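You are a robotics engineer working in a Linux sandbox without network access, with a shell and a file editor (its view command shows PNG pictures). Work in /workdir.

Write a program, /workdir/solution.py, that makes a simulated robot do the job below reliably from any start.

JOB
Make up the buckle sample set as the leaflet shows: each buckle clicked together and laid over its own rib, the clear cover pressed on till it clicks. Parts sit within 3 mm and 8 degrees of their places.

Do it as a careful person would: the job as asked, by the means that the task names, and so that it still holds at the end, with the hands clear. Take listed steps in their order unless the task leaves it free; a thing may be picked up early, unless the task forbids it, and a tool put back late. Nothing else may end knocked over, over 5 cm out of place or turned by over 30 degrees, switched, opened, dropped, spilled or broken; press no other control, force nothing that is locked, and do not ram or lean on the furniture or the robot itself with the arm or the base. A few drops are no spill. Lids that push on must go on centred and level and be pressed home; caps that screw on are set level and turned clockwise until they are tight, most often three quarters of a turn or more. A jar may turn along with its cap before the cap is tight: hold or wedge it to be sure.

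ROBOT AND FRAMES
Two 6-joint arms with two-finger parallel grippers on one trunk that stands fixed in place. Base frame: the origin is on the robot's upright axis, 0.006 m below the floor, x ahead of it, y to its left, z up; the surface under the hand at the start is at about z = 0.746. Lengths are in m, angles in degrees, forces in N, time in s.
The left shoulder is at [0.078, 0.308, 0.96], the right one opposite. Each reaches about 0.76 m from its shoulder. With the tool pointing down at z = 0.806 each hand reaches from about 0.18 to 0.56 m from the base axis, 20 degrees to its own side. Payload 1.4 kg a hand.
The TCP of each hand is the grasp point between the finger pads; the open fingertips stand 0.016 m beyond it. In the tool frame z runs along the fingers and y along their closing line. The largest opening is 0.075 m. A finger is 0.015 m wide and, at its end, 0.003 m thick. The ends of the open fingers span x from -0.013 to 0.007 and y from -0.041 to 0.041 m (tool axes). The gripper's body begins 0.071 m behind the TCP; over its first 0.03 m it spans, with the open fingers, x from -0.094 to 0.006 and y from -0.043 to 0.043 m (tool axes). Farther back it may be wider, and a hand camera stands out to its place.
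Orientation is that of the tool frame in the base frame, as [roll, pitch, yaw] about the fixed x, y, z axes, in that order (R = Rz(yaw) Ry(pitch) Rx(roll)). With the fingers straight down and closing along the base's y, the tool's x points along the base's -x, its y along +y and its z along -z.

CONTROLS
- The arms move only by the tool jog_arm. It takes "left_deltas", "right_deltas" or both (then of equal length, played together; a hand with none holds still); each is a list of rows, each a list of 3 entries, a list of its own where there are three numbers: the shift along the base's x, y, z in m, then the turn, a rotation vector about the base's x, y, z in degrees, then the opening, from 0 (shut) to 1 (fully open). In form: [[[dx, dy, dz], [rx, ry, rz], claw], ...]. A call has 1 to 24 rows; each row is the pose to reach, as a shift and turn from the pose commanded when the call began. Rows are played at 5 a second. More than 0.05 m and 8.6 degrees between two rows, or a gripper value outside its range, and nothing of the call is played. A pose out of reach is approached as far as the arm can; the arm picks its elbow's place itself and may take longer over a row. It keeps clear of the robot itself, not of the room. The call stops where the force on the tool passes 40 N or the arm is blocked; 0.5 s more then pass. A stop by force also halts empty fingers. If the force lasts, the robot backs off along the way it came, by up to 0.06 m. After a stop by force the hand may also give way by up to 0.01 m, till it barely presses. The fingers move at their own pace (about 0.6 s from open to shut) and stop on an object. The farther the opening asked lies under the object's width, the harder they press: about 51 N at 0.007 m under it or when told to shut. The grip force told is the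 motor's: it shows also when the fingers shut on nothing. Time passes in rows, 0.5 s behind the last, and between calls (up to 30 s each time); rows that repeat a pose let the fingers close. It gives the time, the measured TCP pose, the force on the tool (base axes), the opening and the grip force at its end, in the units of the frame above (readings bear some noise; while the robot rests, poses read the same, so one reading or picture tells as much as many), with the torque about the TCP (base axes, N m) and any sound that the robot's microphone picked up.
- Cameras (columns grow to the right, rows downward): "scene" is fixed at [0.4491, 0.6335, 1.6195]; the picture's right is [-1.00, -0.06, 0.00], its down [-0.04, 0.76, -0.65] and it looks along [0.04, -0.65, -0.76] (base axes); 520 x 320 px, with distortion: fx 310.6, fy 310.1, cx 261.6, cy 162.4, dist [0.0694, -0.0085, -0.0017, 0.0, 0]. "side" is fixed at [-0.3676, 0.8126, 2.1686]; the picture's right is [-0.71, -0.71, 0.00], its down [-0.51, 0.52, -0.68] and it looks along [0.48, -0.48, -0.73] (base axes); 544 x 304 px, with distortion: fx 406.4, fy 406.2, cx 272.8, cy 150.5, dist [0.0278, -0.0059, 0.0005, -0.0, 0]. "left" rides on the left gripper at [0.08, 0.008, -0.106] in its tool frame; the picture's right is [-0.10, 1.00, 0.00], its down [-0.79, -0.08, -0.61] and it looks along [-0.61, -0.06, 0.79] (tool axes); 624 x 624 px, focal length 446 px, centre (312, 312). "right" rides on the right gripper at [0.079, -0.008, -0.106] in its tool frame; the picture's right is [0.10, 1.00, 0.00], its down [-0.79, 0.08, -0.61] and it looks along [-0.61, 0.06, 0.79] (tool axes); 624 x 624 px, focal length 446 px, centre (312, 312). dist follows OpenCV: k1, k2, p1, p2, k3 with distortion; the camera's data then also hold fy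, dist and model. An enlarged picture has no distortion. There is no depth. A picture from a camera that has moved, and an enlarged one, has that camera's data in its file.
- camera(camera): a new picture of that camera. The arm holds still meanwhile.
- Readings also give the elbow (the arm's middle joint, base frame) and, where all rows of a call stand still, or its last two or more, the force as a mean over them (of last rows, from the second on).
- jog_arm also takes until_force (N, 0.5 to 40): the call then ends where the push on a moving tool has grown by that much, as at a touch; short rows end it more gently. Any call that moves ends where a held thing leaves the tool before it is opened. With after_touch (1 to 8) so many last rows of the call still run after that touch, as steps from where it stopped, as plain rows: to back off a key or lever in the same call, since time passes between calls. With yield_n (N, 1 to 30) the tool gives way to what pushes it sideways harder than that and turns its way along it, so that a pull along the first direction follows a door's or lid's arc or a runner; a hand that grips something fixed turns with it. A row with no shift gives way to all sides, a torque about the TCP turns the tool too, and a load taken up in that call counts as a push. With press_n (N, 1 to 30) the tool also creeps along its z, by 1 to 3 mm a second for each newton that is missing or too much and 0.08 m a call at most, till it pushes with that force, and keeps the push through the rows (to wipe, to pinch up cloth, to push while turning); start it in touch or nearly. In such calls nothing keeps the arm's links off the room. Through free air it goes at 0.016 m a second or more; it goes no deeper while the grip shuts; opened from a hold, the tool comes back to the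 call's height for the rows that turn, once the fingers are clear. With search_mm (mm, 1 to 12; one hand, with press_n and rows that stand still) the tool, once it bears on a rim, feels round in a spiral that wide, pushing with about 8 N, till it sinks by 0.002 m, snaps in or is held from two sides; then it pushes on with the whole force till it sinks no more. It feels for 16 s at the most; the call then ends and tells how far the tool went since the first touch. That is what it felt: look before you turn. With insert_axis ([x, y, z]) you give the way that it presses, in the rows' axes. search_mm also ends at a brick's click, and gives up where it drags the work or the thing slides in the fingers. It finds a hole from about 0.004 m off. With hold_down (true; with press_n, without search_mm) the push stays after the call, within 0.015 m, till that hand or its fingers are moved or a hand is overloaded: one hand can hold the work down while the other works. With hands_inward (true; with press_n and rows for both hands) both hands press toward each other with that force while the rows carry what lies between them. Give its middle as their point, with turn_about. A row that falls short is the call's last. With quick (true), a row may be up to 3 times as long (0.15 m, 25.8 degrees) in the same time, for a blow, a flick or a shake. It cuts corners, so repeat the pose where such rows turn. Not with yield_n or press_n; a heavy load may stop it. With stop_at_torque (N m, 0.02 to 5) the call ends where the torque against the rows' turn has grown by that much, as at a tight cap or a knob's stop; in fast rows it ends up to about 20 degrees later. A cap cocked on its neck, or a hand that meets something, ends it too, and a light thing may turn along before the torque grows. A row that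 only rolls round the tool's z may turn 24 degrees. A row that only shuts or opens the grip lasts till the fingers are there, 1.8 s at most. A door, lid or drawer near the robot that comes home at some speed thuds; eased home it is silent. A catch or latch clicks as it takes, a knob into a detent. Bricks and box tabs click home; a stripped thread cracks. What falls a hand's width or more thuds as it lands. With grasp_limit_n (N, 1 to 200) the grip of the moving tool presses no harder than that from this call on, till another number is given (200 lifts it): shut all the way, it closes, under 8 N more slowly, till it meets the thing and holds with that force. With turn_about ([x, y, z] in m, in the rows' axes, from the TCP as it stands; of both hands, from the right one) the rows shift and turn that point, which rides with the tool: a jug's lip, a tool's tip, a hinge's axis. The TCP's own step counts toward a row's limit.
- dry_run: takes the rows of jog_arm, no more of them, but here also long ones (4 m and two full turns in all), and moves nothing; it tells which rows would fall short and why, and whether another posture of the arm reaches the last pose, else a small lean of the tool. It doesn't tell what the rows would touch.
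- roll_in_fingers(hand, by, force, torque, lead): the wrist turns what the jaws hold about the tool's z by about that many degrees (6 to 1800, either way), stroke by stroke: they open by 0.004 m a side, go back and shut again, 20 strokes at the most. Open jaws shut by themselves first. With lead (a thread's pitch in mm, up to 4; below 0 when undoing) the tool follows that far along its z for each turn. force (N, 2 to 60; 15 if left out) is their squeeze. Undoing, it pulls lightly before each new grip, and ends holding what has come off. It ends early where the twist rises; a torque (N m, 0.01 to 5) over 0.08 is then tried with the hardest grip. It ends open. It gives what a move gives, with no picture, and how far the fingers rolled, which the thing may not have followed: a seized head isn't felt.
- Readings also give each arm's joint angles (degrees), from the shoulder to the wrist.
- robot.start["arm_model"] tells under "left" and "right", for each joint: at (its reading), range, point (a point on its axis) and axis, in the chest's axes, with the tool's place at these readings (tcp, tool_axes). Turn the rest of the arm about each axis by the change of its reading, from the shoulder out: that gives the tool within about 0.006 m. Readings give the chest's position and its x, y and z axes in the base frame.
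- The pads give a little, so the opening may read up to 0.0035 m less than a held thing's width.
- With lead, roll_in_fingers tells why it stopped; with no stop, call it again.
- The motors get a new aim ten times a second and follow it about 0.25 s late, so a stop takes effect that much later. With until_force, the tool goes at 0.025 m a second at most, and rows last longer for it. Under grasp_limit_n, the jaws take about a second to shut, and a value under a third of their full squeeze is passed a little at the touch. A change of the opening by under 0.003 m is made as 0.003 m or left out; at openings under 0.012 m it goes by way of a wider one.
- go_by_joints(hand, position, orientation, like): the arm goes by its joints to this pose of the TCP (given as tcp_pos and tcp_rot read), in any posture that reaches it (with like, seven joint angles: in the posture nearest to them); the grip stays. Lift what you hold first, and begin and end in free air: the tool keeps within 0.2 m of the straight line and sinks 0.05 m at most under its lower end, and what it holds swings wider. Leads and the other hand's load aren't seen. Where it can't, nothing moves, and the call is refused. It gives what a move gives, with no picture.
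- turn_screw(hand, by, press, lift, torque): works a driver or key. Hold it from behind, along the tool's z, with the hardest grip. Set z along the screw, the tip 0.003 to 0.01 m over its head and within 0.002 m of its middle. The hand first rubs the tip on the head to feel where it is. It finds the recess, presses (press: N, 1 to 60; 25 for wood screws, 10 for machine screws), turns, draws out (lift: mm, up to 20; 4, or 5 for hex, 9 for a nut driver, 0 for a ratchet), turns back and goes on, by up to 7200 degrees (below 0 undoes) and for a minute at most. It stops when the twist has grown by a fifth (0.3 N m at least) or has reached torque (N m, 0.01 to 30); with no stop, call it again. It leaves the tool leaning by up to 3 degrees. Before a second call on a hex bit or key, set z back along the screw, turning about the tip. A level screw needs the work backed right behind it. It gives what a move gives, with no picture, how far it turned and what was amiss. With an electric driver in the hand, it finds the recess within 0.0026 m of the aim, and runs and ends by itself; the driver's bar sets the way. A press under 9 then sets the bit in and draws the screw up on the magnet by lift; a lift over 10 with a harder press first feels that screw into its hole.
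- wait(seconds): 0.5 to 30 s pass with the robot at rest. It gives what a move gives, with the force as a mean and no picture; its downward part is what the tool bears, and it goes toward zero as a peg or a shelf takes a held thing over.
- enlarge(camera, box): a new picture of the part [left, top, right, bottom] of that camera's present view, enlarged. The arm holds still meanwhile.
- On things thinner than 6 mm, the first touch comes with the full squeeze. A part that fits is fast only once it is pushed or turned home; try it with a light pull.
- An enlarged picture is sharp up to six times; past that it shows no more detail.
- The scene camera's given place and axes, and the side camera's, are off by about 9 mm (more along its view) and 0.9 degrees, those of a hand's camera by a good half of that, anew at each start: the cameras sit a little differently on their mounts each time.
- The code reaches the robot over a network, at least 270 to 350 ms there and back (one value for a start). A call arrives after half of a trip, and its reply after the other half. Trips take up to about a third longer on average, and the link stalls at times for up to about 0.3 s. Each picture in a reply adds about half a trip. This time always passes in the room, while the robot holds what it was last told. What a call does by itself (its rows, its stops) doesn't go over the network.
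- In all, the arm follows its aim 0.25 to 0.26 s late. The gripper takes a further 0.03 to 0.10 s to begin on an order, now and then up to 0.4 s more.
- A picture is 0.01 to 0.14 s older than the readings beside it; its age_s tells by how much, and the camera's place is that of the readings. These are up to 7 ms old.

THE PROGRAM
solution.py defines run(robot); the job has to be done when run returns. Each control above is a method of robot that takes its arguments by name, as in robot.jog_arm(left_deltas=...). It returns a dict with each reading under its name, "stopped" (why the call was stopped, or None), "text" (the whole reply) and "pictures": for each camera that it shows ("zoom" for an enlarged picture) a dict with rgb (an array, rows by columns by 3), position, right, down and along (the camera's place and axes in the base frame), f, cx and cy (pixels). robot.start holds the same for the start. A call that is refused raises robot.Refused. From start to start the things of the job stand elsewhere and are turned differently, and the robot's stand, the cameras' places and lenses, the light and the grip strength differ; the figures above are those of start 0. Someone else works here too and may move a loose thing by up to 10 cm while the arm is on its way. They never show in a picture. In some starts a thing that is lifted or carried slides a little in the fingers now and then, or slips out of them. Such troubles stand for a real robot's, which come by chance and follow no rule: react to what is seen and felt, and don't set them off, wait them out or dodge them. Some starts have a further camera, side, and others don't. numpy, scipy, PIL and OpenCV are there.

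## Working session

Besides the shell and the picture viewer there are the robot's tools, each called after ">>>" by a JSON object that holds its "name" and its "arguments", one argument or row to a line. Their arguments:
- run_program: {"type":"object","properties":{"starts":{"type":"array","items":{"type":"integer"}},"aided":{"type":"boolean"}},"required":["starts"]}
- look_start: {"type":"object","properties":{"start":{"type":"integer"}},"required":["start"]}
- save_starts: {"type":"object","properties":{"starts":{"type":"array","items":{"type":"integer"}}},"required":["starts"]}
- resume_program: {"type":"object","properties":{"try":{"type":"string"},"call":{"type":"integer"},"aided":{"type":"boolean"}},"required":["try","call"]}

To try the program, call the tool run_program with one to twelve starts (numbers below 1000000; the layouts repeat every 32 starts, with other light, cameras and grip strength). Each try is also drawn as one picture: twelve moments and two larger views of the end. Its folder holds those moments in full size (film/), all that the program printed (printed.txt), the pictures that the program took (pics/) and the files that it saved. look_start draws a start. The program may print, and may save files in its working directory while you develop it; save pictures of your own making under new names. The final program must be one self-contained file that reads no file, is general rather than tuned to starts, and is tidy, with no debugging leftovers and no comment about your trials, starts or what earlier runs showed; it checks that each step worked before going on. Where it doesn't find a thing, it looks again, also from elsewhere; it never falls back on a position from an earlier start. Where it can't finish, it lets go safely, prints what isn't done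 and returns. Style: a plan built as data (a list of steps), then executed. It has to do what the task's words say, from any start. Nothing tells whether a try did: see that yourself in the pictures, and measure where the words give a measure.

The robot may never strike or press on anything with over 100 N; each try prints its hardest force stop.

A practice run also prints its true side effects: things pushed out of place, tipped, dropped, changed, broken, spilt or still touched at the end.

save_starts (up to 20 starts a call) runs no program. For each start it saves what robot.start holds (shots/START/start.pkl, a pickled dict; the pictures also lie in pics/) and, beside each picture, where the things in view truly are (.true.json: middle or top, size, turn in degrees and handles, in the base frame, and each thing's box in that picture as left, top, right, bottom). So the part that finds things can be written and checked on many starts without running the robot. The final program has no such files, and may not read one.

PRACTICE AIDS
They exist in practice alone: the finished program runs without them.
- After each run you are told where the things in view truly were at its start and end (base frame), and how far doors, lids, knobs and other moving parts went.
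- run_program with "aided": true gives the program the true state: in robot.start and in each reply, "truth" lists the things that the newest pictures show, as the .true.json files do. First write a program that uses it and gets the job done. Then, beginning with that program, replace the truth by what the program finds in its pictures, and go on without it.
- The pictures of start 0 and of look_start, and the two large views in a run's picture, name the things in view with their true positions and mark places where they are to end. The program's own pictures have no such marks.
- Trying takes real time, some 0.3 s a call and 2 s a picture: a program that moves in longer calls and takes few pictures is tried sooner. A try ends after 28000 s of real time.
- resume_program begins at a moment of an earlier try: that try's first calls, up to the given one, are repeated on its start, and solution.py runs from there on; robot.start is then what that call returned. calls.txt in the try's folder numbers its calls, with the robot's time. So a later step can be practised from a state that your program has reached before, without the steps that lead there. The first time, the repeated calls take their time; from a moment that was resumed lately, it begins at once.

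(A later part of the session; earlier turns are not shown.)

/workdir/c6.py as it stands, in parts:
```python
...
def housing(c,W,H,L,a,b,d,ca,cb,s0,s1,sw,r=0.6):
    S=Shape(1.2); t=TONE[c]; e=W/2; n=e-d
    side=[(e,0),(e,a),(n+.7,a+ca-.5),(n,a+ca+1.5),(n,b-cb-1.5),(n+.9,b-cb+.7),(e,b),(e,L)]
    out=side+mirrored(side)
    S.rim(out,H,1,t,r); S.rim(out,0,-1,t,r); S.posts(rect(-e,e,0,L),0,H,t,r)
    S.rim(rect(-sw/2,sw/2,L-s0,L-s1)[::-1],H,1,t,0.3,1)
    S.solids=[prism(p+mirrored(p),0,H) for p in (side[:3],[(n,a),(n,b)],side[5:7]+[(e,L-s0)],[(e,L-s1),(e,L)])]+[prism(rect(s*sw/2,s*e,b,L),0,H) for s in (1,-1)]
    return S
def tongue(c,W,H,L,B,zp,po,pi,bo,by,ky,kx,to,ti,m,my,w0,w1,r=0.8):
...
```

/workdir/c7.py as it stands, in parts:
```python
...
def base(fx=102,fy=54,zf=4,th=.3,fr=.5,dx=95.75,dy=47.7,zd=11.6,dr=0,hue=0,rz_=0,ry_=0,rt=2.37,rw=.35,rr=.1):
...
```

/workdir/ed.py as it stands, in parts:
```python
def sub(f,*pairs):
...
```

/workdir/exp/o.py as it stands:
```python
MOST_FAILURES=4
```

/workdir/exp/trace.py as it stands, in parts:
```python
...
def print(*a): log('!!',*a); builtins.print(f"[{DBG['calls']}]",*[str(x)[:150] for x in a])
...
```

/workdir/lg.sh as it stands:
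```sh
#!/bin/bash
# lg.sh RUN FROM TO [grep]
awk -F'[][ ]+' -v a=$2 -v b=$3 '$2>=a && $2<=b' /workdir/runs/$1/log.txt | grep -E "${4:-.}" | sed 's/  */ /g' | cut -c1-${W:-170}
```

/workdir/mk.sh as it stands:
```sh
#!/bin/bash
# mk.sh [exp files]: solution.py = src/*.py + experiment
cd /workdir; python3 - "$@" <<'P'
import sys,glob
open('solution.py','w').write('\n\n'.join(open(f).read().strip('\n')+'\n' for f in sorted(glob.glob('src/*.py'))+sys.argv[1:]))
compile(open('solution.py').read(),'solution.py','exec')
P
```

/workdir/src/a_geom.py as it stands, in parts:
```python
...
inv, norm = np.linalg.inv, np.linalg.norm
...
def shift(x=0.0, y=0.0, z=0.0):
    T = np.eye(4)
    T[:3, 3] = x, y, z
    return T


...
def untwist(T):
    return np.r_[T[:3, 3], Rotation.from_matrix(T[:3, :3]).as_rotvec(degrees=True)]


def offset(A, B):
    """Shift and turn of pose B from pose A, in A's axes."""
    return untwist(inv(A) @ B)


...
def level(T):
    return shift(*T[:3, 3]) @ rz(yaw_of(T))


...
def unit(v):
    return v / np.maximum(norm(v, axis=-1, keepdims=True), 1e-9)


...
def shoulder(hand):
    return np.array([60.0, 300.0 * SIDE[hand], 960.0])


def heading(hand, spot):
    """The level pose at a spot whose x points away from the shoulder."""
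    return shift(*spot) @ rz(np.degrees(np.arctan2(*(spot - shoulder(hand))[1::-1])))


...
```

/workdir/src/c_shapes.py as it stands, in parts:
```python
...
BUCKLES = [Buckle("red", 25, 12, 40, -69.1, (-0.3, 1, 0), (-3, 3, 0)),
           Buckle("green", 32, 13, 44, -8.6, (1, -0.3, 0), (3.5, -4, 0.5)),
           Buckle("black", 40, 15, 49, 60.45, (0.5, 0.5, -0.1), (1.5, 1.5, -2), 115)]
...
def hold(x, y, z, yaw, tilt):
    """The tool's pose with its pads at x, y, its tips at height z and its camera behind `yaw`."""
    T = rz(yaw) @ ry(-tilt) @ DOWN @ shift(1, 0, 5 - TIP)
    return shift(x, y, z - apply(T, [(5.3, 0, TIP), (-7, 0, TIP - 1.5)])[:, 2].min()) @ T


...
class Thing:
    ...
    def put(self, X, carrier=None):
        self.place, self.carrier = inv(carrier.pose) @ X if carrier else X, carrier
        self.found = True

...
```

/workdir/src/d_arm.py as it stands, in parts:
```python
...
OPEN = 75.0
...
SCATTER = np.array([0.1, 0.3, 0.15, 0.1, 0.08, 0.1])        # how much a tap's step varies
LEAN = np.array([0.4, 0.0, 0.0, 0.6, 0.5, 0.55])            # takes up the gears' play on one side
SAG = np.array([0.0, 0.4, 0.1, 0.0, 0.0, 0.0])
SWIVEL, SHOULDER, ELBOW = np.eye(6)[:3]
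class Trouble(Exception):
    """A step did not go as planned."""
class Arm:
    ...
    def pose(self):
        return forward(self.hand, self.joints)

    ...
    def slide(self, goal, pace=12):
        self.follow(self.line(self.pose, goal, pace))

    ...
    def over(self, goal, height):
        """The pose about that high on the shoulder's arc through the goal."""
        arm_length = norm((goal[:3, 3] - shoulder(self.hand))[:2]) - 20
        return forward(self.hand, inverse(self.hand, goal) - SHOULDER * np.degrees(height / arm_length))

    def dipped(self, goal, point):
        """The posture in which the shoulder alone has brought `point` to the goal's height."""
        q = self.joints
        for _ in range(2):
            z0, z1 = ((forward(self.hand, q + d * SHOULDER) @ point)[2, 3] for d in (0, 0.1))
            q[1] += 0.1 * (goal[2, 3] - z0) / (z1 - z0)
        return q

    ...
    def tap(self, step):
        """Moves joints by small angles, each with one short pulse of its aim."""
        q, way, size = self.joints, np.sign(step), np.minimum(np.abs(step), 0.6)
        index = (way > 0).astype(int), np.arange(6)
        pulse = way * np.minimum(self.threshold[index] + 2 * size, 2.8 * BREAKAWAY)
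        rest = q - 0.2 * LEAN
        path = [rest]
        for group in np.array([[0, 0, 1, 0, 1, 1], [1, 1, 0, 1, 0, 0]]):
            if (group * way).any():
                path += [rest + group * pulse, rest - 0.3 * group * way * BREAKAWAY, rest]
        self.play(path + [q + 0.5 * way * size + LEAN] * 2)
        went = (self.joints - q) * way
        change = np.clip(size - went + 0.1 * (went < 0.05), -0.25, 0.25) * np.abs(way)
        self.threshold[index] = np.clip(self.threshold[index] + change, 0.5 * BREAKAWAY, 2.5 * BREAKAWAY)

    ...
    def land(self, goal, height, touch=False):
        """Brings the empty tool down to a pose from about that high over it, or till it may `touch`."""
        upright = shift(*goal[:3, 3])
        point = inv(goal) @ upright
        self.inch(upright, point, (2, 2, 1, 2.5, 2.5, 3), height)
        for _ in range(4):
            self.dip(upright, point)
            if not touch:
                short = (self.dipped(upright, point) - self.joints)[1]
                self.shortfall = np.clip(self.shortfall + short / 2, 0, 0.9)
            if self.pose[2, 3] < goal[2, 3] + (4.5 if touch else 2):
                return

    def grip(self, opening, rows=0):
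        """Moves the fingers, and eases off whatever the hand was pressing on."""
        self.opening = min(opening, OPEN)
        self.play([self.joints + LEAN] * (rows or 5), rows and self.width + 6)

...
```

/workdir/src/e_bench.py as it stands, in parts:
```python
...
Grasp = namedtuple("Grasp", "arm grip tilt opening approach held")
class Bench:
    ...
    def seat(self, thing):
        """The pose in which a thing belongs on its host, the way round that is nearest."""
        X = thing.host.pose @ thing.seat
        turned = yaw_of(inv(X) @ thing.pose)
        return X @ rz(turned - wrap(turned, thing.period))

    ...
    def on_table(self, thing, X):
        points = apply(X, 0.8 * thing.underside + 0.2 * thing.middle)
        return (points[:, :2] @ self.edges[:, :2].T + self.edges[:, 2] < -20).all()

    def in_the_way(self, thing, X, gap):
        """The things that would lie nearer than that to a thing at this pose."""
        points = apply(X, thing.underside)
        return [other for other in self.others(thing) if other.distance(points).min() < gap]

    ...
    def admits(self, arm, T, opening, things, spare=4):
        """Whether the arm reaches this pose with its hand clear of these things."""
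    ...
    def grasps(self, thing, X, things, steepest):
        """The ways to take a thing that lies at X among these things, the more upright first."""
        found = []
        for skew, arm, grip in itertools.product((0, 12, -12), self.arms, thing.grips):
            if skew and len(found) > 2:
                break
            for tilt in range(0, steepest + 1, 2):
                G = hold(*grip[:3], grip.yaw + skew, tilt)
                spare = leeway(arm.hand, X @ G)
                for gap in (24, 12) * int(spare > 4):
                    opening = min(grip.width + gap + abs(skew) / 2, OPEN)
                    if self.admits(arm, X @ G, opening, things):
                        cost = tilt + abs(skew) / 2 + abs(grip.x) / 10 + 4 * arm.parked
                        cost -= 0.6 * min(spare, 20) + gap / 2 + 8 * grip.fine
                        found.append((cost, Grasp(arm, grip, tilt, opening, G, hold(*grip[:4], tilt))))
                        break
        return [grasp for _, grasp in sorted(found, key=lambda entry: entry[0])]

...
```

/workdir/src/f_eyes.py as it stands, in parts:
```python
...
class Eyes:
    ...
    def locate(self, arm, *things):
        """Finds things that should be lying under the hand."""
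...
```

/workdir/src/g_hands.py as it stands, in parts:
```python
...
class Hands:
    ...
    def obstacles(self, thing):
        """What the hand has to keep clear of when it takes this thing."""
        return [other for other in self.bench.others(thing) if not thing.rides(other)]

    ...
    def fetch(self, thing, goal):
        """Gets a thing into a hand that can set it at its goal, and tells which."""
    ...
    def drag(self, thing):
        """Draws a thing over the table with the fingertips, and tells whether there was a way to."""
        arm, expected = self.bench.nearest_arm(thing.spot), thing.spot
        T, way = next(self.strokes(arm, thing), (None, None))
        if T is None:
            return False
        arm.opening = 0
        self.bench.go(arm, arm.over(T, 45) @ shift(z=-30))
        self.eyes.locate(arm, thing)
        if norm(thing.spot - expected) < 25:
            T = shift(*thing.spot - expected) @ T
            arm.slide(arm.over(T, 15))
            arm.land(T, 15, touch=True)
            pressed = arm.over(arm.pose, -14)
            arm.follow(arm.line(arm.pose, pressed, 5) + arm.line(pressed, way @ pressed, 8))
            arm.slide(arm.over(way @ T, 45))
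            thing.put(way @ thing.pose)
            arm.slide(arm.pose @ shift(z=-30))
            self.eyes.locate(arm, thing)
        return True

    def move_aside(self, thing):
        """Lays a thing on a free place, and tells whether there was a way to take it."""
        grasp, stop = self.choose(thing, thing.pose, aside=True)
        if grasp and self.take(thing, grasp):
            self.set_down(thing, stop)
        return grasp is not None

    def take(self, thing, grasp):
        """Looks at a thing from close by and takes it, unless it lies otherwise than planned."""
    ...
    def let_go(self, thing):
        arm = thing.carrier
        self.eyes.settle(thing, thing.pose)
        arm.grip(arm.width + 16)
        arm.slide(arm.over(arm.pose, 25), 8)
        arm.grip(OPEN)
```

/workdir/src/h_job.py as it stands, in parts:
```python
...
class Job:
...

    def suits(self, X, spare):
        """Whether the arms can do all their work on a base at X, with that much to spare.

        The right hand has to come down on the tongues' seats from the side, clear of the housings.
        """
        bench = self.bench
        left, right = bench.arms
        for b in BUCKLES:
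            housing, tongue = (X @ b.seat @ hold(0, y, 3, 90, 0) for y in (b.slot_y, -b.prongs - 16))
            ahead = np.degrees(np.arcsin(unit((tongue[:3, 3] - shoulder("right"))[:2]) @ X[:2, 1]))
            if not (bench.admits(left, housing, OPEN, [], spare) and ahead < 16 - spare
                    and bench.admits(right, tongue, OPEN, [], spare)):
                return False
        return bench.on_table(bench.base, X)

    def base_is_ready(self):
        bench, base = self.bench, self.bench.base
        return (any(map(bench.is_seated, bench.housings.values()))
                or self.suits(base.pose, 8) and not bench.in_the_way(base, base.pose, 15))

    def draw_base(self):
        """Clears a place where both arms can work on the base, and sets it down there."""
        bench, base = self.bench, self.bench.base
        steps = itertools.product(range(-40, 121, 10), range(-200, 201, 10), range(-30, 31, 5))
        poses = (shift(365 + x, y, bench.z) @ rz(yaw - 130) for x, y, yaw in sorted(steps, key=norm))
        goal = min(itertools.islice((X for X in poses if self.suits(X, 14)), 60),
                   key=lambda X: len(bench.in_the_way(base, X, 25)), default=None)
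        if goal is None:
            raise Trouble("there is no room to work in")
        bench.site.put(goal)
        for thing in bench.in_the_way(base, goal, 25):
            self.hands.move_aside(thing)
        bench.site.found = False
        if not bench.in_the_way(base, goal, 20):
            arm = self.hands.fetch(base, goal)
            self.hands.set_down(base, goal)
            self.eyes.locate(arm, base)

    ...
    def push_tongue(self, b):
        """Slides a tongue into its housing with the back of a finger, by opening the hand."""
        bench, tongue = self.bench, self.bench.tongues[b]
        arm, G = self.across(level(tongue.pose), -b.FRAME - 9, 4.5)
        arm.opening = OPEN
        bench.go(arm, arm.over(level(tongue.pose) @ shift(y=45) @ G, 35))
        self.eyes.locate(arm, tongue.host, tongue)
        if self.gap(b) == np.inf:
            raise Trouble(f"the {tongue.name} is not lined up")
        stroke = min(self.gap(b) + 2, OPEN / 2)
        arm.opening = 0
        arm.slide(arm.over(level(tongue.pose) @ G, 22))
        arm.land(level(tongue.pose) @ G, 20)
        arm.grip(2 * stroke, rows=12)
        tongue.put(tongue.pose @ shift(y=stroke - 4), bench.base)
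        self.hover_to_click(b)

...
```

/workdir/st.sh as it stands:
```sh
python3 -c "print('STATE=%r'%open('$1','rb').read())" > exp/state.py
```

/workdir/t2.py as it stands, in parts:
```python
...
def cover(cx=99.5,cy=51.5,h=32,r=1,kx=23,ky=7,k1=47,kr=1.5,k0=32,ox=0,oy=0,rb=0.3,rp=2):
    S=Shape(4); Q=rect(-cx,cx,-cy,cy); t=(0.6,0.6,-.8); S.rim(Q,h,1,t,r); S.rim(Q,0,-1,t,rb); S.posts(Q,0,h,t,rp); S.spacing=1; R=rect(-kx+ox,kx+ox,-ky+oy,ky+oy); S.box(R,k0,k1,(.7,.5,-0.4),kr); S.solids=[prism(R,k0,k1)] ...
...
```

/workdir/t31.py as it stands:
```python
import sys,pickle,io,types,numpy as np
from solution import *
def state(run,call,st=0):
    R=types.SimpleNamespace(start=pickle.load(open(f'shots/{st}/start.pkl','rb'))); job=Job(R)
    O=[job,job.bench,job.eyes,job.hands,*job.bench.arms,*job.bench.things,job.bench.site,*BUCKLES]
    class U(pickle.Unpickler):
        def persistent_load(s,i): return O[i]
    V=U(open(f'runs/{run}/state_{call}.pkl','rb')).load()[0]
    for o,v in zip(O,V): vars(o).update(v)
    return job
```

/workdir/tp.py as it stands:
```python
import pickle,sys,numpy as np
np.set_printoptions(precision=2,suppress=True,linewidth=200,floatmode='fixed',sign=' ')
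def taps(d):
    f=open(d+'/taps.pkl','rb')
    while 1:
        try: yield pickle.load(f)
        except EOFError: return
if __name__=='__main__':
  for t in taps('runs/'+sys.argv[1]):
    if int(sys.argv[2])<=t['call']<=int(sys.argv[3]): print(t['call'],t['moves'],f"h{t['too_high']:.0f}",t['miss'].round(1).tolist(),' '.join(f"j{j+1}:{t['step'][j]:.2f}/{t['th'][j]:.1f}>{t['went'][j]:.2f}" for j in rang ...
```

```bash
cd /workdir; python3 - <<'P'
from tp import *
import glob
for r in sorted(glob.glob('runs/03[79]_*')+glob.glob('runs/040_*')):
  try: T=list(taps(r))
  except: continue
  o=''
  for h in ('left','right'):
    S=np.array([t['step'] for t in T if t['hand']==h]); W=np.array([t['went'] for t in T if t['hand']==h])
    if len(S)<3: continue
    o+=f" {h[0]} n{len(S):3d} creep"+str(np.array([W[S[:,j]==0,j].mean() if (S[:,j]==0).any() else 0 for j in (0,3,4,5)]))+f" j1-:{(S[:,0]<0).sum():2d} {W[S[:,0]<0,0].sum()/min(np.maximum(S[S[:,0]<0,0],-.6).sum(),-1e-9):.2f} j1+:{(S[:,0]>0).sum()} {W[S[:,0]>0,0].sum()/max(np.minimum(S[S[:,0]>0,0],.6).sum(),1e-9):.2f}"
  print(r[5:],o)
P
```

```text
037_start39  l n  4 creep[ 0.01 -0.04 -0.00  0.05] j1-: 1 0.36 j1+:0 0.00 r n  9 creep[ 0.06 -0.11  0.00 -0.00] j1-: 0 -0.00 j1+:0 0.00
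037_start40  r n 17 creep[ 0.04 -0.02 -0.00  0.01] j1-: 1 1.04 j1+:1 1.89
037_start41  l n 18 creep[ 0.04  0.01 -0.02 -0.01] j1-: 2 0.45 j1+:0 0.00 r n 13 creep[ 0.04  0.05  0.00  0.00] j1-: 0 -0.00 j1+:0 0.00
037_start42  l n 13 creep[ 0.05  0.04 -0.02  0.01] j1-: 4 0.66 j1+:0 0.00 r n 21 creep[ 0.02  0.03  0.01  0.01] j1-: 2 1.16 j1+:3 1.29
037_start43  l n  6 creep[ 0.04 -0.00  0.00  0.02] j1-: 0 -0.00 j1+:0 0.00 r n 11 creep[ 0.00  0.00 -0.01  0.01] j1-: 1 0.85 j1+:1 1.28
037_start44  l n 54 creep[ 0.00  0.06 -0.01  0.00] j1-: 0 -0.00 j1+:0 0.00
037_start45  l n  3 creep[ 0.03  0.00 -0.10 -0.00] j1-: 1 0.27 j1+:0 0.00 r n 22 creep[ 0.02  0.02 -0.01 -0.00] j1-: 3 0.28 j1+:1 1.35
037_start46  l n 10 creep[ 0.03 -0.01 -0.03 -0.00] j1-: 1 0.40 j1+:0 0.00 r n 18 creep[ 0.02 -0.00  0.01  0.00] j1-: 0 -0.00 j1+:1 1.56
037_start47  l n 14 creep[ 0.01 -0.00 -0.03 -0.00] j1-: 0 -0.00 j1+:0 0.00 r n 12 creep[ 0.05 -0.02 -0.00  0.00] j1-: 3 0.85 j1+:2 1.28
039_start38  l n 34 creep[ 0.02 -0.03 -0.00  0.01] j1-: 2 0.29 j1+:0 0.00 r n 18 creep[ 0.04  0.02 -0.00 -0.01] j1-: 2 0.41 j1+:1 1.36
039_start39  l n 10 creep[ 0.04 -0.01  0.00  0.03] j1-: 0 -0.00 j1+:0 0.00 r n  7 creep[ 0.02 -0.11  0.00  0.02] j1-: 0 -0.00 j1+:0 0.00
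039_start44  l n 15 creep[ 0.02 -0.07 -0.00 -0.00] j1-: 0 -0.00 j1+:0 0.00 r n 17 creep[ 0.04 -0.00  0.02  0.02] j1-: 0 -0.00 j1+:0 0.00
039_start48  l n 12 creep[ 0.06  0.01 -0.00 -0.00] j1-: 1 0.33 j1+:0 0.00 r n 15 creep[ 0.03 -0.02 -0.02 -0.02] j1-: 1 0.60 j1+:1 1.19
039_start49  l n  6 creep[ 0.01  0.01 -0.05  0.00] j1-: 1 0.44 j1+:0 0.00 r n 11 creep[ 0.03  0.06  0.09  0.01] j1-: 0 -0.00 j1+:0 0.00
039_start50  l n 17 creep[ 0.06 -0.00 -0.02  0.01] j1-: 3 0.44 j1+:0 0.00 r n 14 creep[ 0.06  0.01 -0.06  0.01] j1-: 2 0.46 j1+:2 1.39
039_start51  l n 10 creep[ 0.02 -0.02  0.00  0.00] j1-: 0 -0.00 j1+:0 0.00 r n 15 creep[ 0.06  0.10 -0.00  0.00] j1-: 1 0.19 j1+:0 0.00
040_start38  l n 17 creep[ 0.03  0.05  0.00  0.01] j1-: 2 0.78 j1+:0 0.00 r n 20 creep[ 0.04  0.03 -0.02 -0.01] j1-: 2 0.36 j1+:0 0.00
040_start52  l n 18 creep[ 0.01 -0.01 -0.00  0.03] j1-: 0 -0.00 j1+:0 0.00 r n 14 creep[ 0.03  0.01  0.03  0.00] j1-: 2 0.92 j1+:1 1.49
040_start53  l n 12 creep[ 0.03 -0.02 -0.03  0.01] j1-: 2 0.56 j1+:0 0.00 r n 22 creep[ 0.04 -0.01  0.10 -0.00] j1-: 1 0.65 j1+:1 1.03
040_start54  l n  5 creep[ 0.02  0.00  0.00  0.00] j1-: 0 -0.00 j1+:0 0.00 r n 18 creep[ 0.03 -0.06 -0.01  0.01] j1-: 1 0.59 j1+:2 1.47
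040_start55  l n  4 creep[-0.00  0.00  0.12 -0.00] j1-: 0 -0.00 j1+:0 0.00 r n 32 creep[ 0.04  0.03 -0.05  0.00] j1-: 3 0.56 j1+:1 1.63
040_start56  l n 18 creep[ 0.03 -0.04 -0.03  0.01] j1-: 1 0.58 j1+:0 0.00 r n 20 creep[ 0.02 -0.05 -0.00 -0.00] j1-: 0 -0.00 j1+:1 1.46
040_start57  l n 11 creep[ 0.04  0.03 -0.04  0.01] j1-: 1 0.42 j1+:0 0.00 r n 15 creep[ 0.04 -0.00 -0.08  0.02] j1-: 0 -0.00 j1+:0 0.00
040_start58  l n107 creep[ 0.07  0.00 -0.01  0.00] j1-:32 0.24 j1+:0 0.00
```

```bash
cd /workdir && python3 - <<'P'
from t31 import *
import glob
def why(job):
    b=job.bench; X=b.base.pose; L,R=b.arms; o=[]
    for k in BUCKLES:
        h,t=(X@k.seat@hold(0,y,3,90,0) for y in (k.slot_y,-k.prongs-16))
        ahead=np.degrees(np.arcsin(unit((t[:3,3]-shoulder("right"))[:2])@X[:2,1]))
        sp=lambda a,T:max([s for s in range(0,31,2) if b.admits(a,T,OPEN,[],s)],default=-1)
        o.append((sp(L,h),sp(R,t),round(ahead)))
    c=X@b.cover.seat@hold(*b.cover.grips[0][:4],0)
    return o,sp(R,c)
for r in sorted(glob.glob('runs/039_*')+glob.glob('runs/040_*')):
    ns=sorted(int(s.split('_')[-1][:-4]) for s in glob.glob(r+'/state_*'))
    for n in ns[-1:] if '55' not in r else (166,175,183,191,199):
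        j=state(r[5:],n); print(r[5:],n,untwist(j.bench.base.pose)[[0,1,5]].round(),why(j))
P
```

```text
[0] 039_start38 318 [ 365.  -11. -140.] ([(10, 24, -8), (14, 22, -10), (10, 22, -13)], 30)
[0] 039_start39 308 [ 373.   -5. -136.] ([(14, 24, -5), (16, 26, -6), (10, 26, -8)], 30)
[0] 039_start44 315 [ 370.  -17. -133.] ([(10, 30, -1), (8, 30, -2), (0, 30, -3)], 30)
[0] 039_start48 287 [ 351.  -32. -139.] ([(12, 26, -7), (12, 26, -8), (2, 24, -11)], 30)
[0] 039_start49 294 [ 381.   -9. -138.] ([(0, 22, -5), (4, 26, -6), (0, 26, -8)], 30)
[0] 039_start50 293 [ 351.  -30. -147.] ([(4, 18, -14), (12, 16, -16), (12, 14, -20)], 24)
[0] 039_start51 309 [ 363.  -22. -138.] ([(8, 26, -6), (10, 26, -7), (2, 24, -10)], 30)
[0] 039_start58 64 [524. 115.  41.] ([(-1, 0, -4), (-1, 0, -4), (-1, 0, -4)], 0)
[0] 040_start38 351 [ 367.  -15. -137.] ([(8, 26, -5), (10, 26, -6), (2, 26, -8)], 30)
[0] 040_start52 338 [ 374.  -19. -132.] ([(10, 28, 0), (6, 30, 0), (0, 30, -1)], 30)
[0] 040_start53 306 [ 375.  -19. -139.] ([(0, 26, -6), (2, 26, -7), (0, 24, -9)], 30)
[0] 040_start54 314 [ 366.  -15. -140.] ([(6, 24, -8), (10, 24, -10), (8, 22, -12)], 30)
[0] 040_start55 166 [ 356.    4. -131.] ([(30, 30, -2), (28, 30, -3), (20, 30, -5)], 30)
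[0] 040_start55 175 [ 366.  -15. -141.] ([(8, 24, -9), (14, 22, -10), (10, 22, -13)], 30)
[0] 040_start55 183 [ 375.  -37. -150.] ([(0, 18, -14), (0, 16, -16), (0, 14, -20)], 24)
[0] 040_start55 191 [ 381.  -61. -159.] ([(0, 14, -19), (0, 10, -22), (0, 6, -27)], 18)
[0] 040_start55 199 [ 384.  -74. -164.] ([(0, 10, -22), (0, 8, -25), (0, 2, -30)], 14)
[0] 040_start56 319 [ 374.   -9. -133.] ([(14, 26, -1), (12, 30, -2), (2, 30, -3)], 30)
[0] 040_start57 320 [ 378.  -17. -131.] ([(8, 28, 1), (4, 30, 1), (0, 30, 0)], 30)
[0] 040_start58 333 [ 361.    5. -138.] ([(22, 24, -9), (26, 22, -10), (22, 20, -13)], 28)
```

```bash
cd /workdir && python3 - <<'P'
from ed import sub
sub('src/d_arm.py','LEAN = np.array([0.4, 0.0, 0.0, 0.6, 0.5, 0.55])  ','LEAN = np.array([0.32, 0.0, 0.0, 0.6, 0.5, 0.55]) ',
'[q + 0.5 * way * size + LEAN]','[q + (1 + SWIVEL) / 2 * way * size + LEAN]',
'''            if not touch:
                short = (self.dipped(upright, point) - self.joints)[1]
                self.shortfall = np.clip(self.shortfall + short / 2, 0, 0.9)
            if self.pose[2, 3] < goal[2, 3] + (4.5 if touch else 2):
                return
''','''            short = (self.dipped(upright, point) - self.joints)[1]
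            if not touch:
                self.shortfall = np.clip(self.shortfall + np.clip(short / 2, -0.25, 0.25), 0, 0.9)
            if self.pose[2, 3] < goal[2, 3] + (4.5 if touch else 2):
                return
        if self.pose[2, 3] > goal[2, 3] + 7:
            raise Trouble(f"the {self.hand} hand has come down on something")
''')
sub('src/e_bench.py',('''                for gap in (24, 12) * int''','''        return [grasp for _, grasp'''),'''                drift = offset(X @ G, arm.over(X @ G, 11))[1] if spare > 4 else np.inf
                for gap in (gap for gap in (24, 12) if gap > abs(drift) + 5):
                    opening = min(grip.width + gap + abs(skew) / 2, OPEN)
                    approach = G @ shift(y=-drift / 2)
                    if self.admits(arm, X @ approach, opening, things):
                        cost = tilt + (abs(skew) + abs(drift)) / 2 + abs(grip.x) / 10 + 4 * arm.parked
                        cost -= 0.6 * min(spare, 20) + gap / 2 + 8 * grip.fine
                        found.append((cost, Grasp(arm, grip, tilt, opening, approach, hold(*grip[:4], tilt))))
                        break
''','''        """The ways to take a thing that lies at X among these things, the more upright first."""''','''        """The ways to take a thing that lies at X among these things, the more upright first.

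        The hand comes down on an arc, so the fingers need room to drift as they pass the thing's sides.
        """''')
sub('src/g_hands.py','''    def move_aside(self, thing):''','''    def tow(self, housing, goal):
        """Slides the base to a pose by a housing that sits on its rib."""
        bench, base = self.bench, self.bench.base
        way = shift(z=(base.pose - goal)[2, 3]) @ goal @ inv(level(base.pose))
        grasps = [grasp for grasp in bench.grasps(housing, level(housing.pose), self.obstacles(housing), 10)
                  if bench.admits(grasp.arm, way @ housing.pose @ grasp.held, grasp.opening, [])]
        if not grasps:
            raise Trouble("there is no way to move the base")
        if self.take(housing, grasps[0]):
            arm = housing.carrier
            arm.slide(way @ arm.pose, 6)
            base.put(goal)
            self.let_go(housing)
            self.eyes.locate(arm, housing)

    def move_aside(self, thing):''')
sub('src/h_job.py',('    def suits(self','    def draw_base'),'''    def suits(self, X, spare):
        """Whether the arms can do all their work on a base at X, with that much to spare."""
        bench = self.bench
        return bench.on_table(bench.base, X) and all(
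            bench.admits(bench.arms[0], X @ b.seat @ hold(0, b.slot_y, 3, 90, 0), OPEN, [], spare)
            and self.suits_tongue(X, b, spare) for b in BUCKLES)

    def suits_tongue(self, X, b, spare):
        """Whether the right hand comes down on a tongue's seat from the side, clear of the housing."""
        T = X @ b.seat @ hold(0, -b.prongs - 16, 3, 90, 0)
        ahead = np.degrees(np.arcsin(heading("right", T[:3, 3])[:3, 0] @ X[:3, 1]))
        return ahead < 16 - spare and self.bench.admits(self.bench.arms[1], T, OPEN, [], max(spare, 10))

    def base_is_ready(self):
        bench, base = self.bench, self.bench.base
        if any(map(bench.is_seated, bench.housings.values())):
            return all(self.suits_tongue(base.pose, b, 0) or self.gap(b) < np.inf for b in BUCKLES)
        return self.suits(base.pose, 8) and not bench.in_the_way(base, base.pose, 15)

''','''        if not bench.in_the_way(base, goal, 20):
            arm = self.hands.fetch(base, goal)
''','''        handles = sorted(filter(bench.is_seated, bench.housings.values()), key=lambda t: abs(t.seat[0, 3]))
        if bench.in_the_way(base, goal, 20):
            raise Trouble("the place for the base is not free")
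        if handles:
            self.hands.tow(handles[0], goal)
        else:
            arm = self.hands.fetch(base, goal)
''','-b.FRAME - 9, 4.5)','-b.FRAME - 9, b.height / 2 + 0.5)',
'''        arm.opening = 0
        arm.slide(arm.over(level(tongue.pose) @ G, 22))
        arm.land(level(tongue.pose) @ G, 20)
''','''        arm.opening, T = 0, level(tongue.pose) @ G
        for _ in range(5):
            arm.slide(arm.over(T, 22))
            arm.land(T, 20)
            if arm.pose[2, 3] > T[2, 3] - 2:        # any lower, the finger would push the deck
                break
''')
P
./mk.sh; python3 lint.py | grep -v foreign; time python3 plan.py 26 23 6 0 14 15 20 21; cat rs.sh
```

```text
ARITY 768 re.search('heard.*(snap|click)', reply['text'])
unbound {'trouble'}
unused ['run']
long [1128, 1280, 1314, 1415, 1761, 1768]
26 l0 [ 365.    0. -130.] l0 l2>l0 l0 r22>r2 DRAG45/120,r48>r8 DRAG60/120,r42>r0 l38>r0 llllll 2
23 r0 [ 365.    0. -135.] r26>r6 r0 l20>r0 r0 r30>r0 r0 r48>r0 llllll 2
6 aside:red housing:0 r0 [ 365.    0. -135.] l0 l4 l44>l8 r0 r0 DRAG35/120,r16 l46>r0 llllll 2
0 l2 [ 365.    0. -135.] l16 l0 l22>l0 r4 r0 r34>r0 r48>r0 llllll 2
14 r0 [ 335.  -30. -145.] l16 l46>r0 l0 r0 r0 r6 r26>r0 llllll 1
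15 r0 [ 335.  -30. -145.] l8 l16 l0 r16 r0 r20>r0 r36>r0 llllll 2
20 r0 [ 365.    0. -130.] l16 l38>r8 l50>l8 r0 r0 r22>r0 r30>r0 llllll 2
21 r0 [ 365.    0. -135.] r40>r6 l0>l8 l6 r8 r0 r6 r22>r0 llllll 2
# rs.sh RUN CALL : dev build for resuming
cd /workdir; ./st.sh runs/$1/state_$2.pkl; ./mk.sh exp/state.py ${3:-exp/o.py} exp/trace.py
real	0m16.805s
user	0m16.867s
sys	0m0.088s
```

```bash
cd /workdir && ./rs.sh 040_start55 206
```

```text
(no output)
```

>>> {"name": "resume_program", "arguments": {
  "try": "040_start55",
  "call": 206
}}

```text
start 55: the program ran to its end; ended at 837 s after 139 calls; force stops 0; side effects: none; picture: runs/041_start55/film.png
truly, at the start (base frame, m): grey sample base middle [0.343, -0.132, 0.747], turned -105.0 degrees; red buckle housing middle [0.571, -0.05, 0.74], turned -80.0 degrees; green buckle housing middle [0.474, -0.095, 0.741], turned -113.0 degrees; black buckle housing middle [0.565, 0.114, 0.742], turned -96.0 degrees; red buckle tongue middle [0.387, -0.532, 0.74], turned -82.0 degrees; green buckle tongue middle [0.655, -0.402, 0.741], turned -123.0 degrees; black buckle tongue middle [0.415, -0.639, 0.742], turned -70.0 degrees; clear sample cover middle [0.684, -0.131, 0.758], turned 74.0 degrees
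truly, at the end (base frame, m): grey sample base middle [0.381, -0.013, 0.747], turned -129.0 degrees; red buckle housing middle [0.437, 0.03, 0.752], turned -129.0 degrees; green buckle housing middle [0.401, -0.018, 0.753], turned -128.0 degrees; black buckle housing middle [0.359, -0.073, 0.754], turned -128.0 degrees; red buckle tongue middle [0.421, 0.043, 0.752], turned -129.0 degrees; green buckle tongue middle [0.384, -0.005, 0.753], turned -128.0 degrees; black buckle tongue middle [0.342, -0.059, 0.754], turned -128.0 degrees; clear sample cover middle [0.381, -0.013, 0.762], turned 51.0 degrees
[345] The set is made up.
```

```bash
cd /workdir && ./lg.sh 041_start55 206 345 'STEP|land' | head -24; ./mk.sh exp/o.py exp/trace.py
```

```text
[206 0] STEP draw the base near cpu 1
[210 489] land [-2.47 0.4 -1.42] [ 0.45 -0.02 -0.2 ] F [0.7 0.3 0.8]
[218 505] STEP line up the green tongue cpu 2
[226 526] land [ 2.56 1.63 -1.19] [ 0.24 0.07 -0.6 ] F [-1.1 0. 0.9]
[238 556] land [-0.74 -0.33 -0.46] [ 0.09 -0.14 -0.39] F [ 0.8 -1.8 2.9]
[253 586] STEP push the green tongue in cpu 7
[259 604] land [-2.27 -2.09 -4.89] [0.3 0.59 0.14] F [ 1.1 -0.1 -0.7]
[261 610] land [-0.55 -0.23 -1.99] [ 0.28 0.25 -0.16] F [-0.2 -0.6 -0.7]
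[264 617] STEP click the green buckle shut cpu 9
[268 627] land [0.81 0.82 4.16] [ 0.29 -0.51 -0.52] F [-0.4 -2. 1.5]
[271 634] STEP line up the black tongue cpu 9
[277 650] land [-0.54 0.11 -0.18] [ 0.13 0.33 -0.24] F [-1.2 1.2 0.4]
[292 684] STEP push the black tongue in cpu 13
[297 708] land [-2.95 -2.84 -2.13] [-0.21 0.85 -0.02] F [ 0.7 -0.4 -0.4]
[299 714] land [-1.53 -0.77 -0.49] [-0.26 0.39 -0.03] F [ 0.9 -0.1 -0.1]
[302 720] STEP click the black buckle shut cpu 23
[306 730] land [0.29 1.38 4.28] [ 0.29 -0.67 -0.4 ] F [-1.3 -1.4 2.3]
[309 737] STEP check the buckles cpu 24
[311 743] STEP press the cover on cpu 25
[315 755] land [0.54 1.17 1.84] [-0.05 -0.38 -0.3 ] F [-0.3 0. -0.3]
[326 781] land [-1.49 1.42 0.02] [ 0.39 -0.19 -0.41] F [-2.2 -1.1 -0.2]
[342 828] STEP take the hands away cpu 32
```

>>> {"name": "run_program", "arguments": {
  "starts": [58,59,60,61,62,63,64,65,66,67]
}}

```text
start 58: the program ran to its end; ended at 495 s after 211 calls; force stops 0; side effects: none; picture: runs/042_start58/film.png
truly, at the start (base frame, m): grey sample base middle [0.524, 0.119, 0.75], turned 42.0 degrees; red buckle housing middle [0.387, 0.324, 0.744], turned -5.0 degrees; green buckle housing middle [0.516, 0.343, 0.744], turned -57.0 degrees; black buckle housing middle [0.256, 0.429, 0.745], turned -66.0 degrees; red buckle tongue middle [0.559, -0.016, 0.744], turned -73.0 degrees; green buckle tongue middle [0.731, 0.102, 0.744], turned -25.0 degrees; black buckle tongue middle [0.784, -0.114, 0.745], turned -35.0 degrees; clear sample cover middle [0.641, 0.263, 0.761], turned -44.0 degrees
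truly, at the end (base frame, m): grey sample base middle [0.365, 0.012, 0.75], turned -139.0 degrees; red buckle housing middle [0.427, 0.045, 0.756], turned -139.0 degrees; green buckle housing middle [0.382, 0.004, 0.756], turned -139.0 degrees; black buckle housing middle [0.333, -0.043, 0.757], turned -138.0 degrees; red buckle tongue middle [0.559, -0.016, 0.744], turned -73.0 degrees; green buckle tongue middle [0.731, 0.102, 0.744], turned -25.0 degrees; black buckle tongue middle [0.784, -0.114, 0.745], turned -35.0 degrees; clear sample cover middle [0.641, 0.263, 0.761], turned -44.0 degrees; parts bin for barrels middle [0.112, -0.69, 0.659], turned -131.0 degrees
[201] line up the red tongue: there is no way to take the red tongue
[203] line up the red tongue: there is no way to take the red tongue
[205] line up the red tongue: there is no way to take the red tongue
[207] line up the red tongue: there is no way to take the red tongue
[211] Not done: line up the red tongue; push the red tongue in; click the red buckle shut; line up the green tongue; push the green tongue in; click the gre

start 59: the program ran to its end; ended at 811 s after 338 calls; force stops 0; side effects: none; picture: runs/042_start59/film.png
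truly, at the start (base frame, m): grey sample base middle [0.396, -0.122, 0.753], turned -157.0 degrees; red buckle housing middle [0.438, 0.065, 0.746], turned -70.0 degrees; green buckle housing middle [0.428, 0.164, 0.747], turned -63.0 degrees; black buckle housing middle [0.639, 0.272, 0.748], turned -49.0 degrees; red buckle tongue middle [0.523, -0.363, 0.746], turned -86.0 degrees; green buckle tongue middle [0.638, -0.197, 0.747], turned -58.0 degrees; black buckle tongue middle [0.496, -0.483, 0.748], turned -84.0 degrees; clear sample cover middle [0.697, -0.375, 0.764], turned -92.0 degrees
truly, at the end (base frame, m): grey sample base middle [0.365, -0.014, 0.753], turned -139.0 degrees; red buckle housing middle [0.428, 0.019, 0.758], turned -139.0 degrees; green buckle housing middle [0.383, -0.022, 0.759], turned -140.0 degrees; black buckle housing middle [0.332, -0.069, 0.76], turned -138.0 degrees; red buckle tongue middle [0.414, 0.035, 0.758], turned -139.0 degrees; green buckle tongue middle [0.37, -0.005, 0.759], turned -140.0 degrees; black buckle tongue middle [0.318, -0.053, 0.76], turned -138.0 degrees; clear sample cover middle [0.365, -0.014, 0.768], turned 41.0 degrees
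[338] The set is made up.

start 60: the program ran to its end; ended at 727 s after 300 calls; force stops 0; side effects: none; picture: runs/042_start60/film.png
truly, at the start (base frame, m): grey sample base middle [0.394, -0.086, 0.748], turned 128.0 degrees; red buckle housing middle [0.531, 0.085, 0.742], turned -75.0 degrees; green buckle housing middle [0.439, 0.148, 0.742], turned -111.0 degrees; black buckle housing middle [0.615, 0.231, 0.743], turned -112.0 degrees; red buckle tongue middle [0.452, -0.404, 0.742], turned -115.0 degrees; green buckle tongue middle [0.499, -0.323, 0.742], turned -108.0 degrees; black buckle tongue middle [0.576, -0.458, 0.743], turned -93.0 degrees; clear sample cover middle [0.642, -0.046, 0.759], turned -102.0 degrees
truly, at the end (base frame, m): grey sample base middle [0.378, -0.014, 0.748], turned -136.0 degrees; red buckle housing middle [0.438, 0.022, 0.754], turned -135.0 degrees; green buckle housing middle [0.396, -0.021, 0.754], turned -136.0 degrees; black buckle housing middle [0.348, -0.071, 0.755], turned -136.0 degrees; red buckle tongue middle [0.423, 0.037, 0.754], turned -135.0 degrees; green buckle tongue middle [0.381, -0.006, 0.754], turned -136.0 degrees; black buckle tongue middle [0.334, -0.056, 0.755], turned -136.0 degrees; clear sample cover middle [0.378, -0.014, 0.763], turned -136.0 degrees
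[15] calibrate the arms: the views of the base do not agree
[300] The set is made up.

start 61: the program ran to its end; ended at 742 s after 299 calls; force stops 0; side effects: none; picture: runs/042_start61/film.png
truly, at the start (base frame, m): grey sample base middle [0.399, -0.125, 0.744], turned 99.0 degrees; red buckle housing middle [0.435, 0.143, 0.738], turned -85.0 degrees; green buckle housing middle [0.508, 0.207, 0.738], turned -96.0 degrees; black buckle housing middle [0.471, 0.346, 0.739], turned -95.0 degrees; red buckle tongue middle [0.512, -0.351, 0.738], turned -60.0 degrees; green buckle tongue middle [0.522, -0.149, 0.738], turned -111.0 degrees; black buckle tongue middle [0.57, -0.436, 0.739], turned -104.0 degrees; clear sample cover middle [0.629, 0.134, 0.755], turned -98.0 degrees
truly, at the end (base frame, m): grey sample base middle [0.392, -0.008, 0.744], turned -133.0 degrees; red buckle housing middle [0.451, 0.031, 0.75], turned -133.0 degrees; green buckle housing middle [0.411, -0.014, 0.75], turned -134.0 degrees; black buckle housing middle [0.365, -0.065, 0.751], turned -133.0 degrees; red buckle tongue middle [0.436, 0.046, 0.75], turned -133.0 degrees; green buckle tongue middle [0.396, 0.001, 0.75], turned -134.0 degrees; black buckle tongue middle [0.35, -0.051, 0.751], turned -133.0 degrees; clear sample cover middle [0.392, -0.008, 0.759], turned -133.0 degrees
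[299] The set is made up.

start 62: the program ran to its end; ended at 819 s after 333 calls; force stops 0; side effects: none; picture: runs/042_start62/film.png
truly, at the start (base frame, m): grey sample base middle [0.404, 0.05, 0.753], turned 112.0 degrees; red buckle housing middle [0.572, 0.162, 0.747], turned -109.0 degrees; green buckle housing middle [0.568, 0.239, 0.747], turned -88.0 degrees; black buckle housing middle [0.498, 0.321, 0.748], turned -74.0 degrees; red buckle tongue middle [0.411, -0.184, 0.747], turned -130.0 degrees; green buckle tongue middle [0.551, -0.184, 0.747], turned -77.0 degrees; black buckle tongue middle [0.542, -0.366, 0.748], turned -88.0 degrees; clear sample cover middle [0.624, -0.026, 0.764], turned -64.0 degrees
truly, at the end (base frame, m): grey sample base middle [0.371, -0.004, 0.753], turned -130.0 degrees; red buckle housing middle [0.428, 0.038, 0.759], turned -131.0 degrees; green buckle housing middle [0.39, -0.009, 0.759], turned -131.0 degrees; black buckle housing middle [0.347, -0.064, 0.76], turned -130.0 degrees; red buckle tongue middle [0.412, 0.052, 0.759], turned -131.0 degrees; green buckle tongue middle [0.374, 0.005, 0.759], turned -131.0 degrees; black buckle tongue middle [0.331, -0.05, 0.76], turned -130.0 degrees; clear sample cover middle [0.371, -0.004, 0.769], turned -130.0 degrees
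[88] lay the green housing over its rib: the fingers missed the green housing
[300] press the cover on: stopped in row 7 (right hand): the held thing left the tool; the commanded pose is now the measured one
[333] The set is made up.

start 63: the program ran to its end; ended at 715 s after 288 calls; force stops 0; side effects: none; picture: runs/042_start63/film.png
truly, at the start (base frame, m): grey sample base middle [0.432, -0.038, 0.752], turned 127.0 degrees; red buckle housing middle [0.584, 0.097, 0.746], turned -92.0 degrees; green buckle housing middle [0.501, 0.174, 0.746], turned -95.0 degrees; black buckle housing middle [0.446, 0.292, 0.747], turned -46.0 degrees; red buckle tongue middle [0.48, -0.198, 0.746], turned -112.0 degrees; green buckle tongue middle [0.39, -0.243, 0.746], turned -72.0 degrees; black buckle tongue middle [0.578, -0.425, 0.747], turned -46.0 degrees; clear sample cover middle [0.641, -0.055, 0.763], turned -92.0 degrees
truly, at the end (base frame, m): grey sample base middle [0.38, -0.003, 0.752], turned -131.0 degrees; red buckle housing middle [0.437, 0.038, 0.758], turned -131.0 degrees; green buckle housing middle [0.399, -0.009, 0.758], turned -131.0 degrees; black buckle housing middle [0.356, -0.062, 0.759], turned -131.0 degrees; red buckle tongue middle [0.421, 0.052, 0.758], turned -131.0 degrees; green buckle tongue middle [0.383, 0.006, 0.758], turned -131.0 degrees; black buckle tongue middle [0.34, -0.048, 0.759], turned -131.0 degrees; clear sample cover middle [0.38, -0.003, 0.767], turned -131.0 degrees
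[65] lay the red housing over its rib: the fingers missed the red housing
[288] The set is made up.

start 64: the program ran to its end; ended at 907 s after 349 calls; force stops 0; side effects: none; picture: runs/042_start64/film.png
truly, at the start (base frame, m): grey sample base middle [0.484, -0.043, 0.749], turned -61.0 degrees; red buckle housing middle [0.555, 0.142, 0.742], turned -71.0 degrees; green buckle housing middle [0.391, 0.226, 0.743], turned -90.0 degrees; black buckle housing middle [0.598, 0.319, 0.744], turned -51.0 degrees; red buckle tongue middle [0.55, -0.213, 0.742], turned -88.0 degrees; green buckle tongue middle [0.428, -0.211, 0.743], turned -105.0 degrees; black buckle tongue middle [0.677, -0.417, 0.744], turned -101.0 degrees; clear sample cover middle [0.657, -0.024, 0.76], turned -83.0 degrees
truly, at the end (base frame, m): grey sample base middle [0.441, -0.048, 0.749], turned -99.0 degrees; red buckle housing middle [0.467, 0.018, 0.754], turned -100.0 degrees; green buckle housing middle [0.459, -0.043, 0.755], turned -99.0 degrees; black buckle housing middle [0.452, -0.111, 0.756], turned -99.0 degrees; red buckle tongue middle [0.446, 0.021, 0.754], turned -100.0 degrees; green buckle tongue middle [0.438, -0.039, 0.755], turned -99.0 degrees; black buckle tongue middle [0.41, -0.1, 0.756], turned -109.0 degrees; clear sample cover middle [0.657, -0.024, 0.76], turned -83.0 degrees
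[177] lay the black housing over its rib: the left hand does not come to its place
[349] Not done: push the black tongue in; click the black buckle shut; check the buckles; press the cover on

start 65: the program ran to its end; ended at 841 s after 366 calls; force stops 0; side effects: none; picture: runs/042_start65/film.png
truly, at the start (base frame, m): grey sample base middle [0.371, -0.071, 0.744], turned 74.0 degrees; red buckle housing middle [0.461, 0.117, 0.738], turned -81.0 degrees; green buckle housing middle [0.534, 0.211, 0.738], turned -134.0 degrees; black buckle housing middle [0.651, 0.284, 0.739], turned -57.0 degrees; red buckle tongue middle [0.508, -0.347, 0.738], turned -112.0 degrees; green buckle tongue middle [0.429, -0.237, 0.738], turned -110.0 degrees; black buckle tongue middle [0.431, -0.329, 0.739], turned -92.0 degrees; clear sample cover middle [0.626, -0.175, 0.755], turned -87.0 degrees
truly, at the end (base frame, m): grey sample base middle [0.366, -0.022, 0.744], turned -138.0 degrees; red buckle housing middle [0.428, 0.012, 0.75], turned -138.0 degrees; green buckle housing middle [0.385, -0.03, 0.75], turned -139.0 degrees; black buckle housing middle [0.334, -0.077, 0.751], turned -139.0 degrees; red buckle tongue middle [0.414, 0.028, 0.75], turned -138.0 degrees; green buckle tongue middle [0.371, -0.014, 0.75], turned -139.0 degrees; black buckle tongue middle [0.32, -0.061, 0.751], turned -139.0 degrees; clear sample cover middle [0.366, -0.022, 0.759], turned -138.0 degrees
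[317] press the cover on: stopped in row 11 (right hand): the held thing left the tool; the commanded pose is now the measured one
[366] The set is made up.

start 66: the program ran to its end; ended at 776 s after 315 calls; force stops 0; side effects: none; picture: runs/042_start66/film.png
truly, at the start (base frame, m): grey sample base middle [0.422, -0.094, 0.758], turned 40.0 degrees; red buckle housing middle [0.607, 0.045, 0.751], turned -87.0 degrees; green buckle housing middle [0.417, 0.175, 0.752], turned -121.0 degrees; black buckle housing middle [0.554, 0.298, 0.753], turned -108.0 degrees; red buckle tongue middle [0.489, -0.397, 0.751], turned -102.0 degrees; green buckle tongue middle [0.474, -0.287, 0.752], turned -67.0 degrees; black buckle tongue middle [0.693, -0.358, 0.753], turned -109.0 degrees; clear sample cover middle [0.66, -0.149, 0.769], turned -86.0 degrees
truly, at the end (base frame, m): grey sample base middle [0.389, -0.011, 0.758], turned -140.0 degrees; red buckle housing middle [0.452, 0.021, 0.763], turned -140.0 degrees; green buckle housing middle [0.407, -0.02, 0.764], turned -140.0 degrees; black buckle housing middle [0.356, -0.066, 0.765], turned -140.0 degrees; red buckle tongue middle [0.438, 0.037, 0.763], turned -140.0 degrees; green buckle tongue middle [0.393, -0.003, 0.764], turned -140.0 degrees; black buckle tongue middle [0.342, -0.05, 0.765], turned -140.0 degrees; clear sample cover middle [0.389, -0.011, 0.773], turned 40.0 degrees
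[315] The set is made up.

start 67: the program ran to its end; ended at 813 s after 318 calls; force stops 0; side effects: none; picture: runs/042_start67/film.png
truly, at the start (base frame, m): grey sample base middle [0.377, -0.016, 0.746], turned -72.0 degrees; red buckle housing middle [0.519, 0.075, 0.74], turned -77.0 degrees; green buckle housing middle [0.459, 0.184, 0.74], turned -124.0 degrees; black buckle housing middle [0.668, 0.236, 0.741], turned -76.0 degrees; red buckle tongue middle [0.454, -0.382, 0.74], turned -84.0 degrees; green buckle tongue middle [0.401, -0.271, 0.74], turned -98.0 degrees; black buckle tongue middle [0.654, -0.427, 0.741], turned -98.0 degrees; clear sample cover middle [0.66, 0.012, 0.757], turned -100.0 degrees
truly, at the end (base frame, m): grey sample base middle [0.372, -0.013, 0.746], turned -134.0 degrees; red buckle housing middle [0.431, 0.026, 0.752], turned -134.0 degrees; green buckle housing middle [0.391, -0.019, 0.752], turned -134.0 degrees; black buckle housing middle [0.345, -0.071, 0.753], turned -133.0 degrees; red buckle tongue middle [0.416, 0.041, 0.752], turned -134.0 degrees; green buckle tongue middle [0.376, -0.004, 0.752], turned -134.0 degrees; black buckle tongue middle [0.329, -0.056, 0.753], turned -133.0 degrees; clear sample cover middle [0.372, -0.013, 0.761], turned -134.0 degrees
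[318] The set is made up.
```

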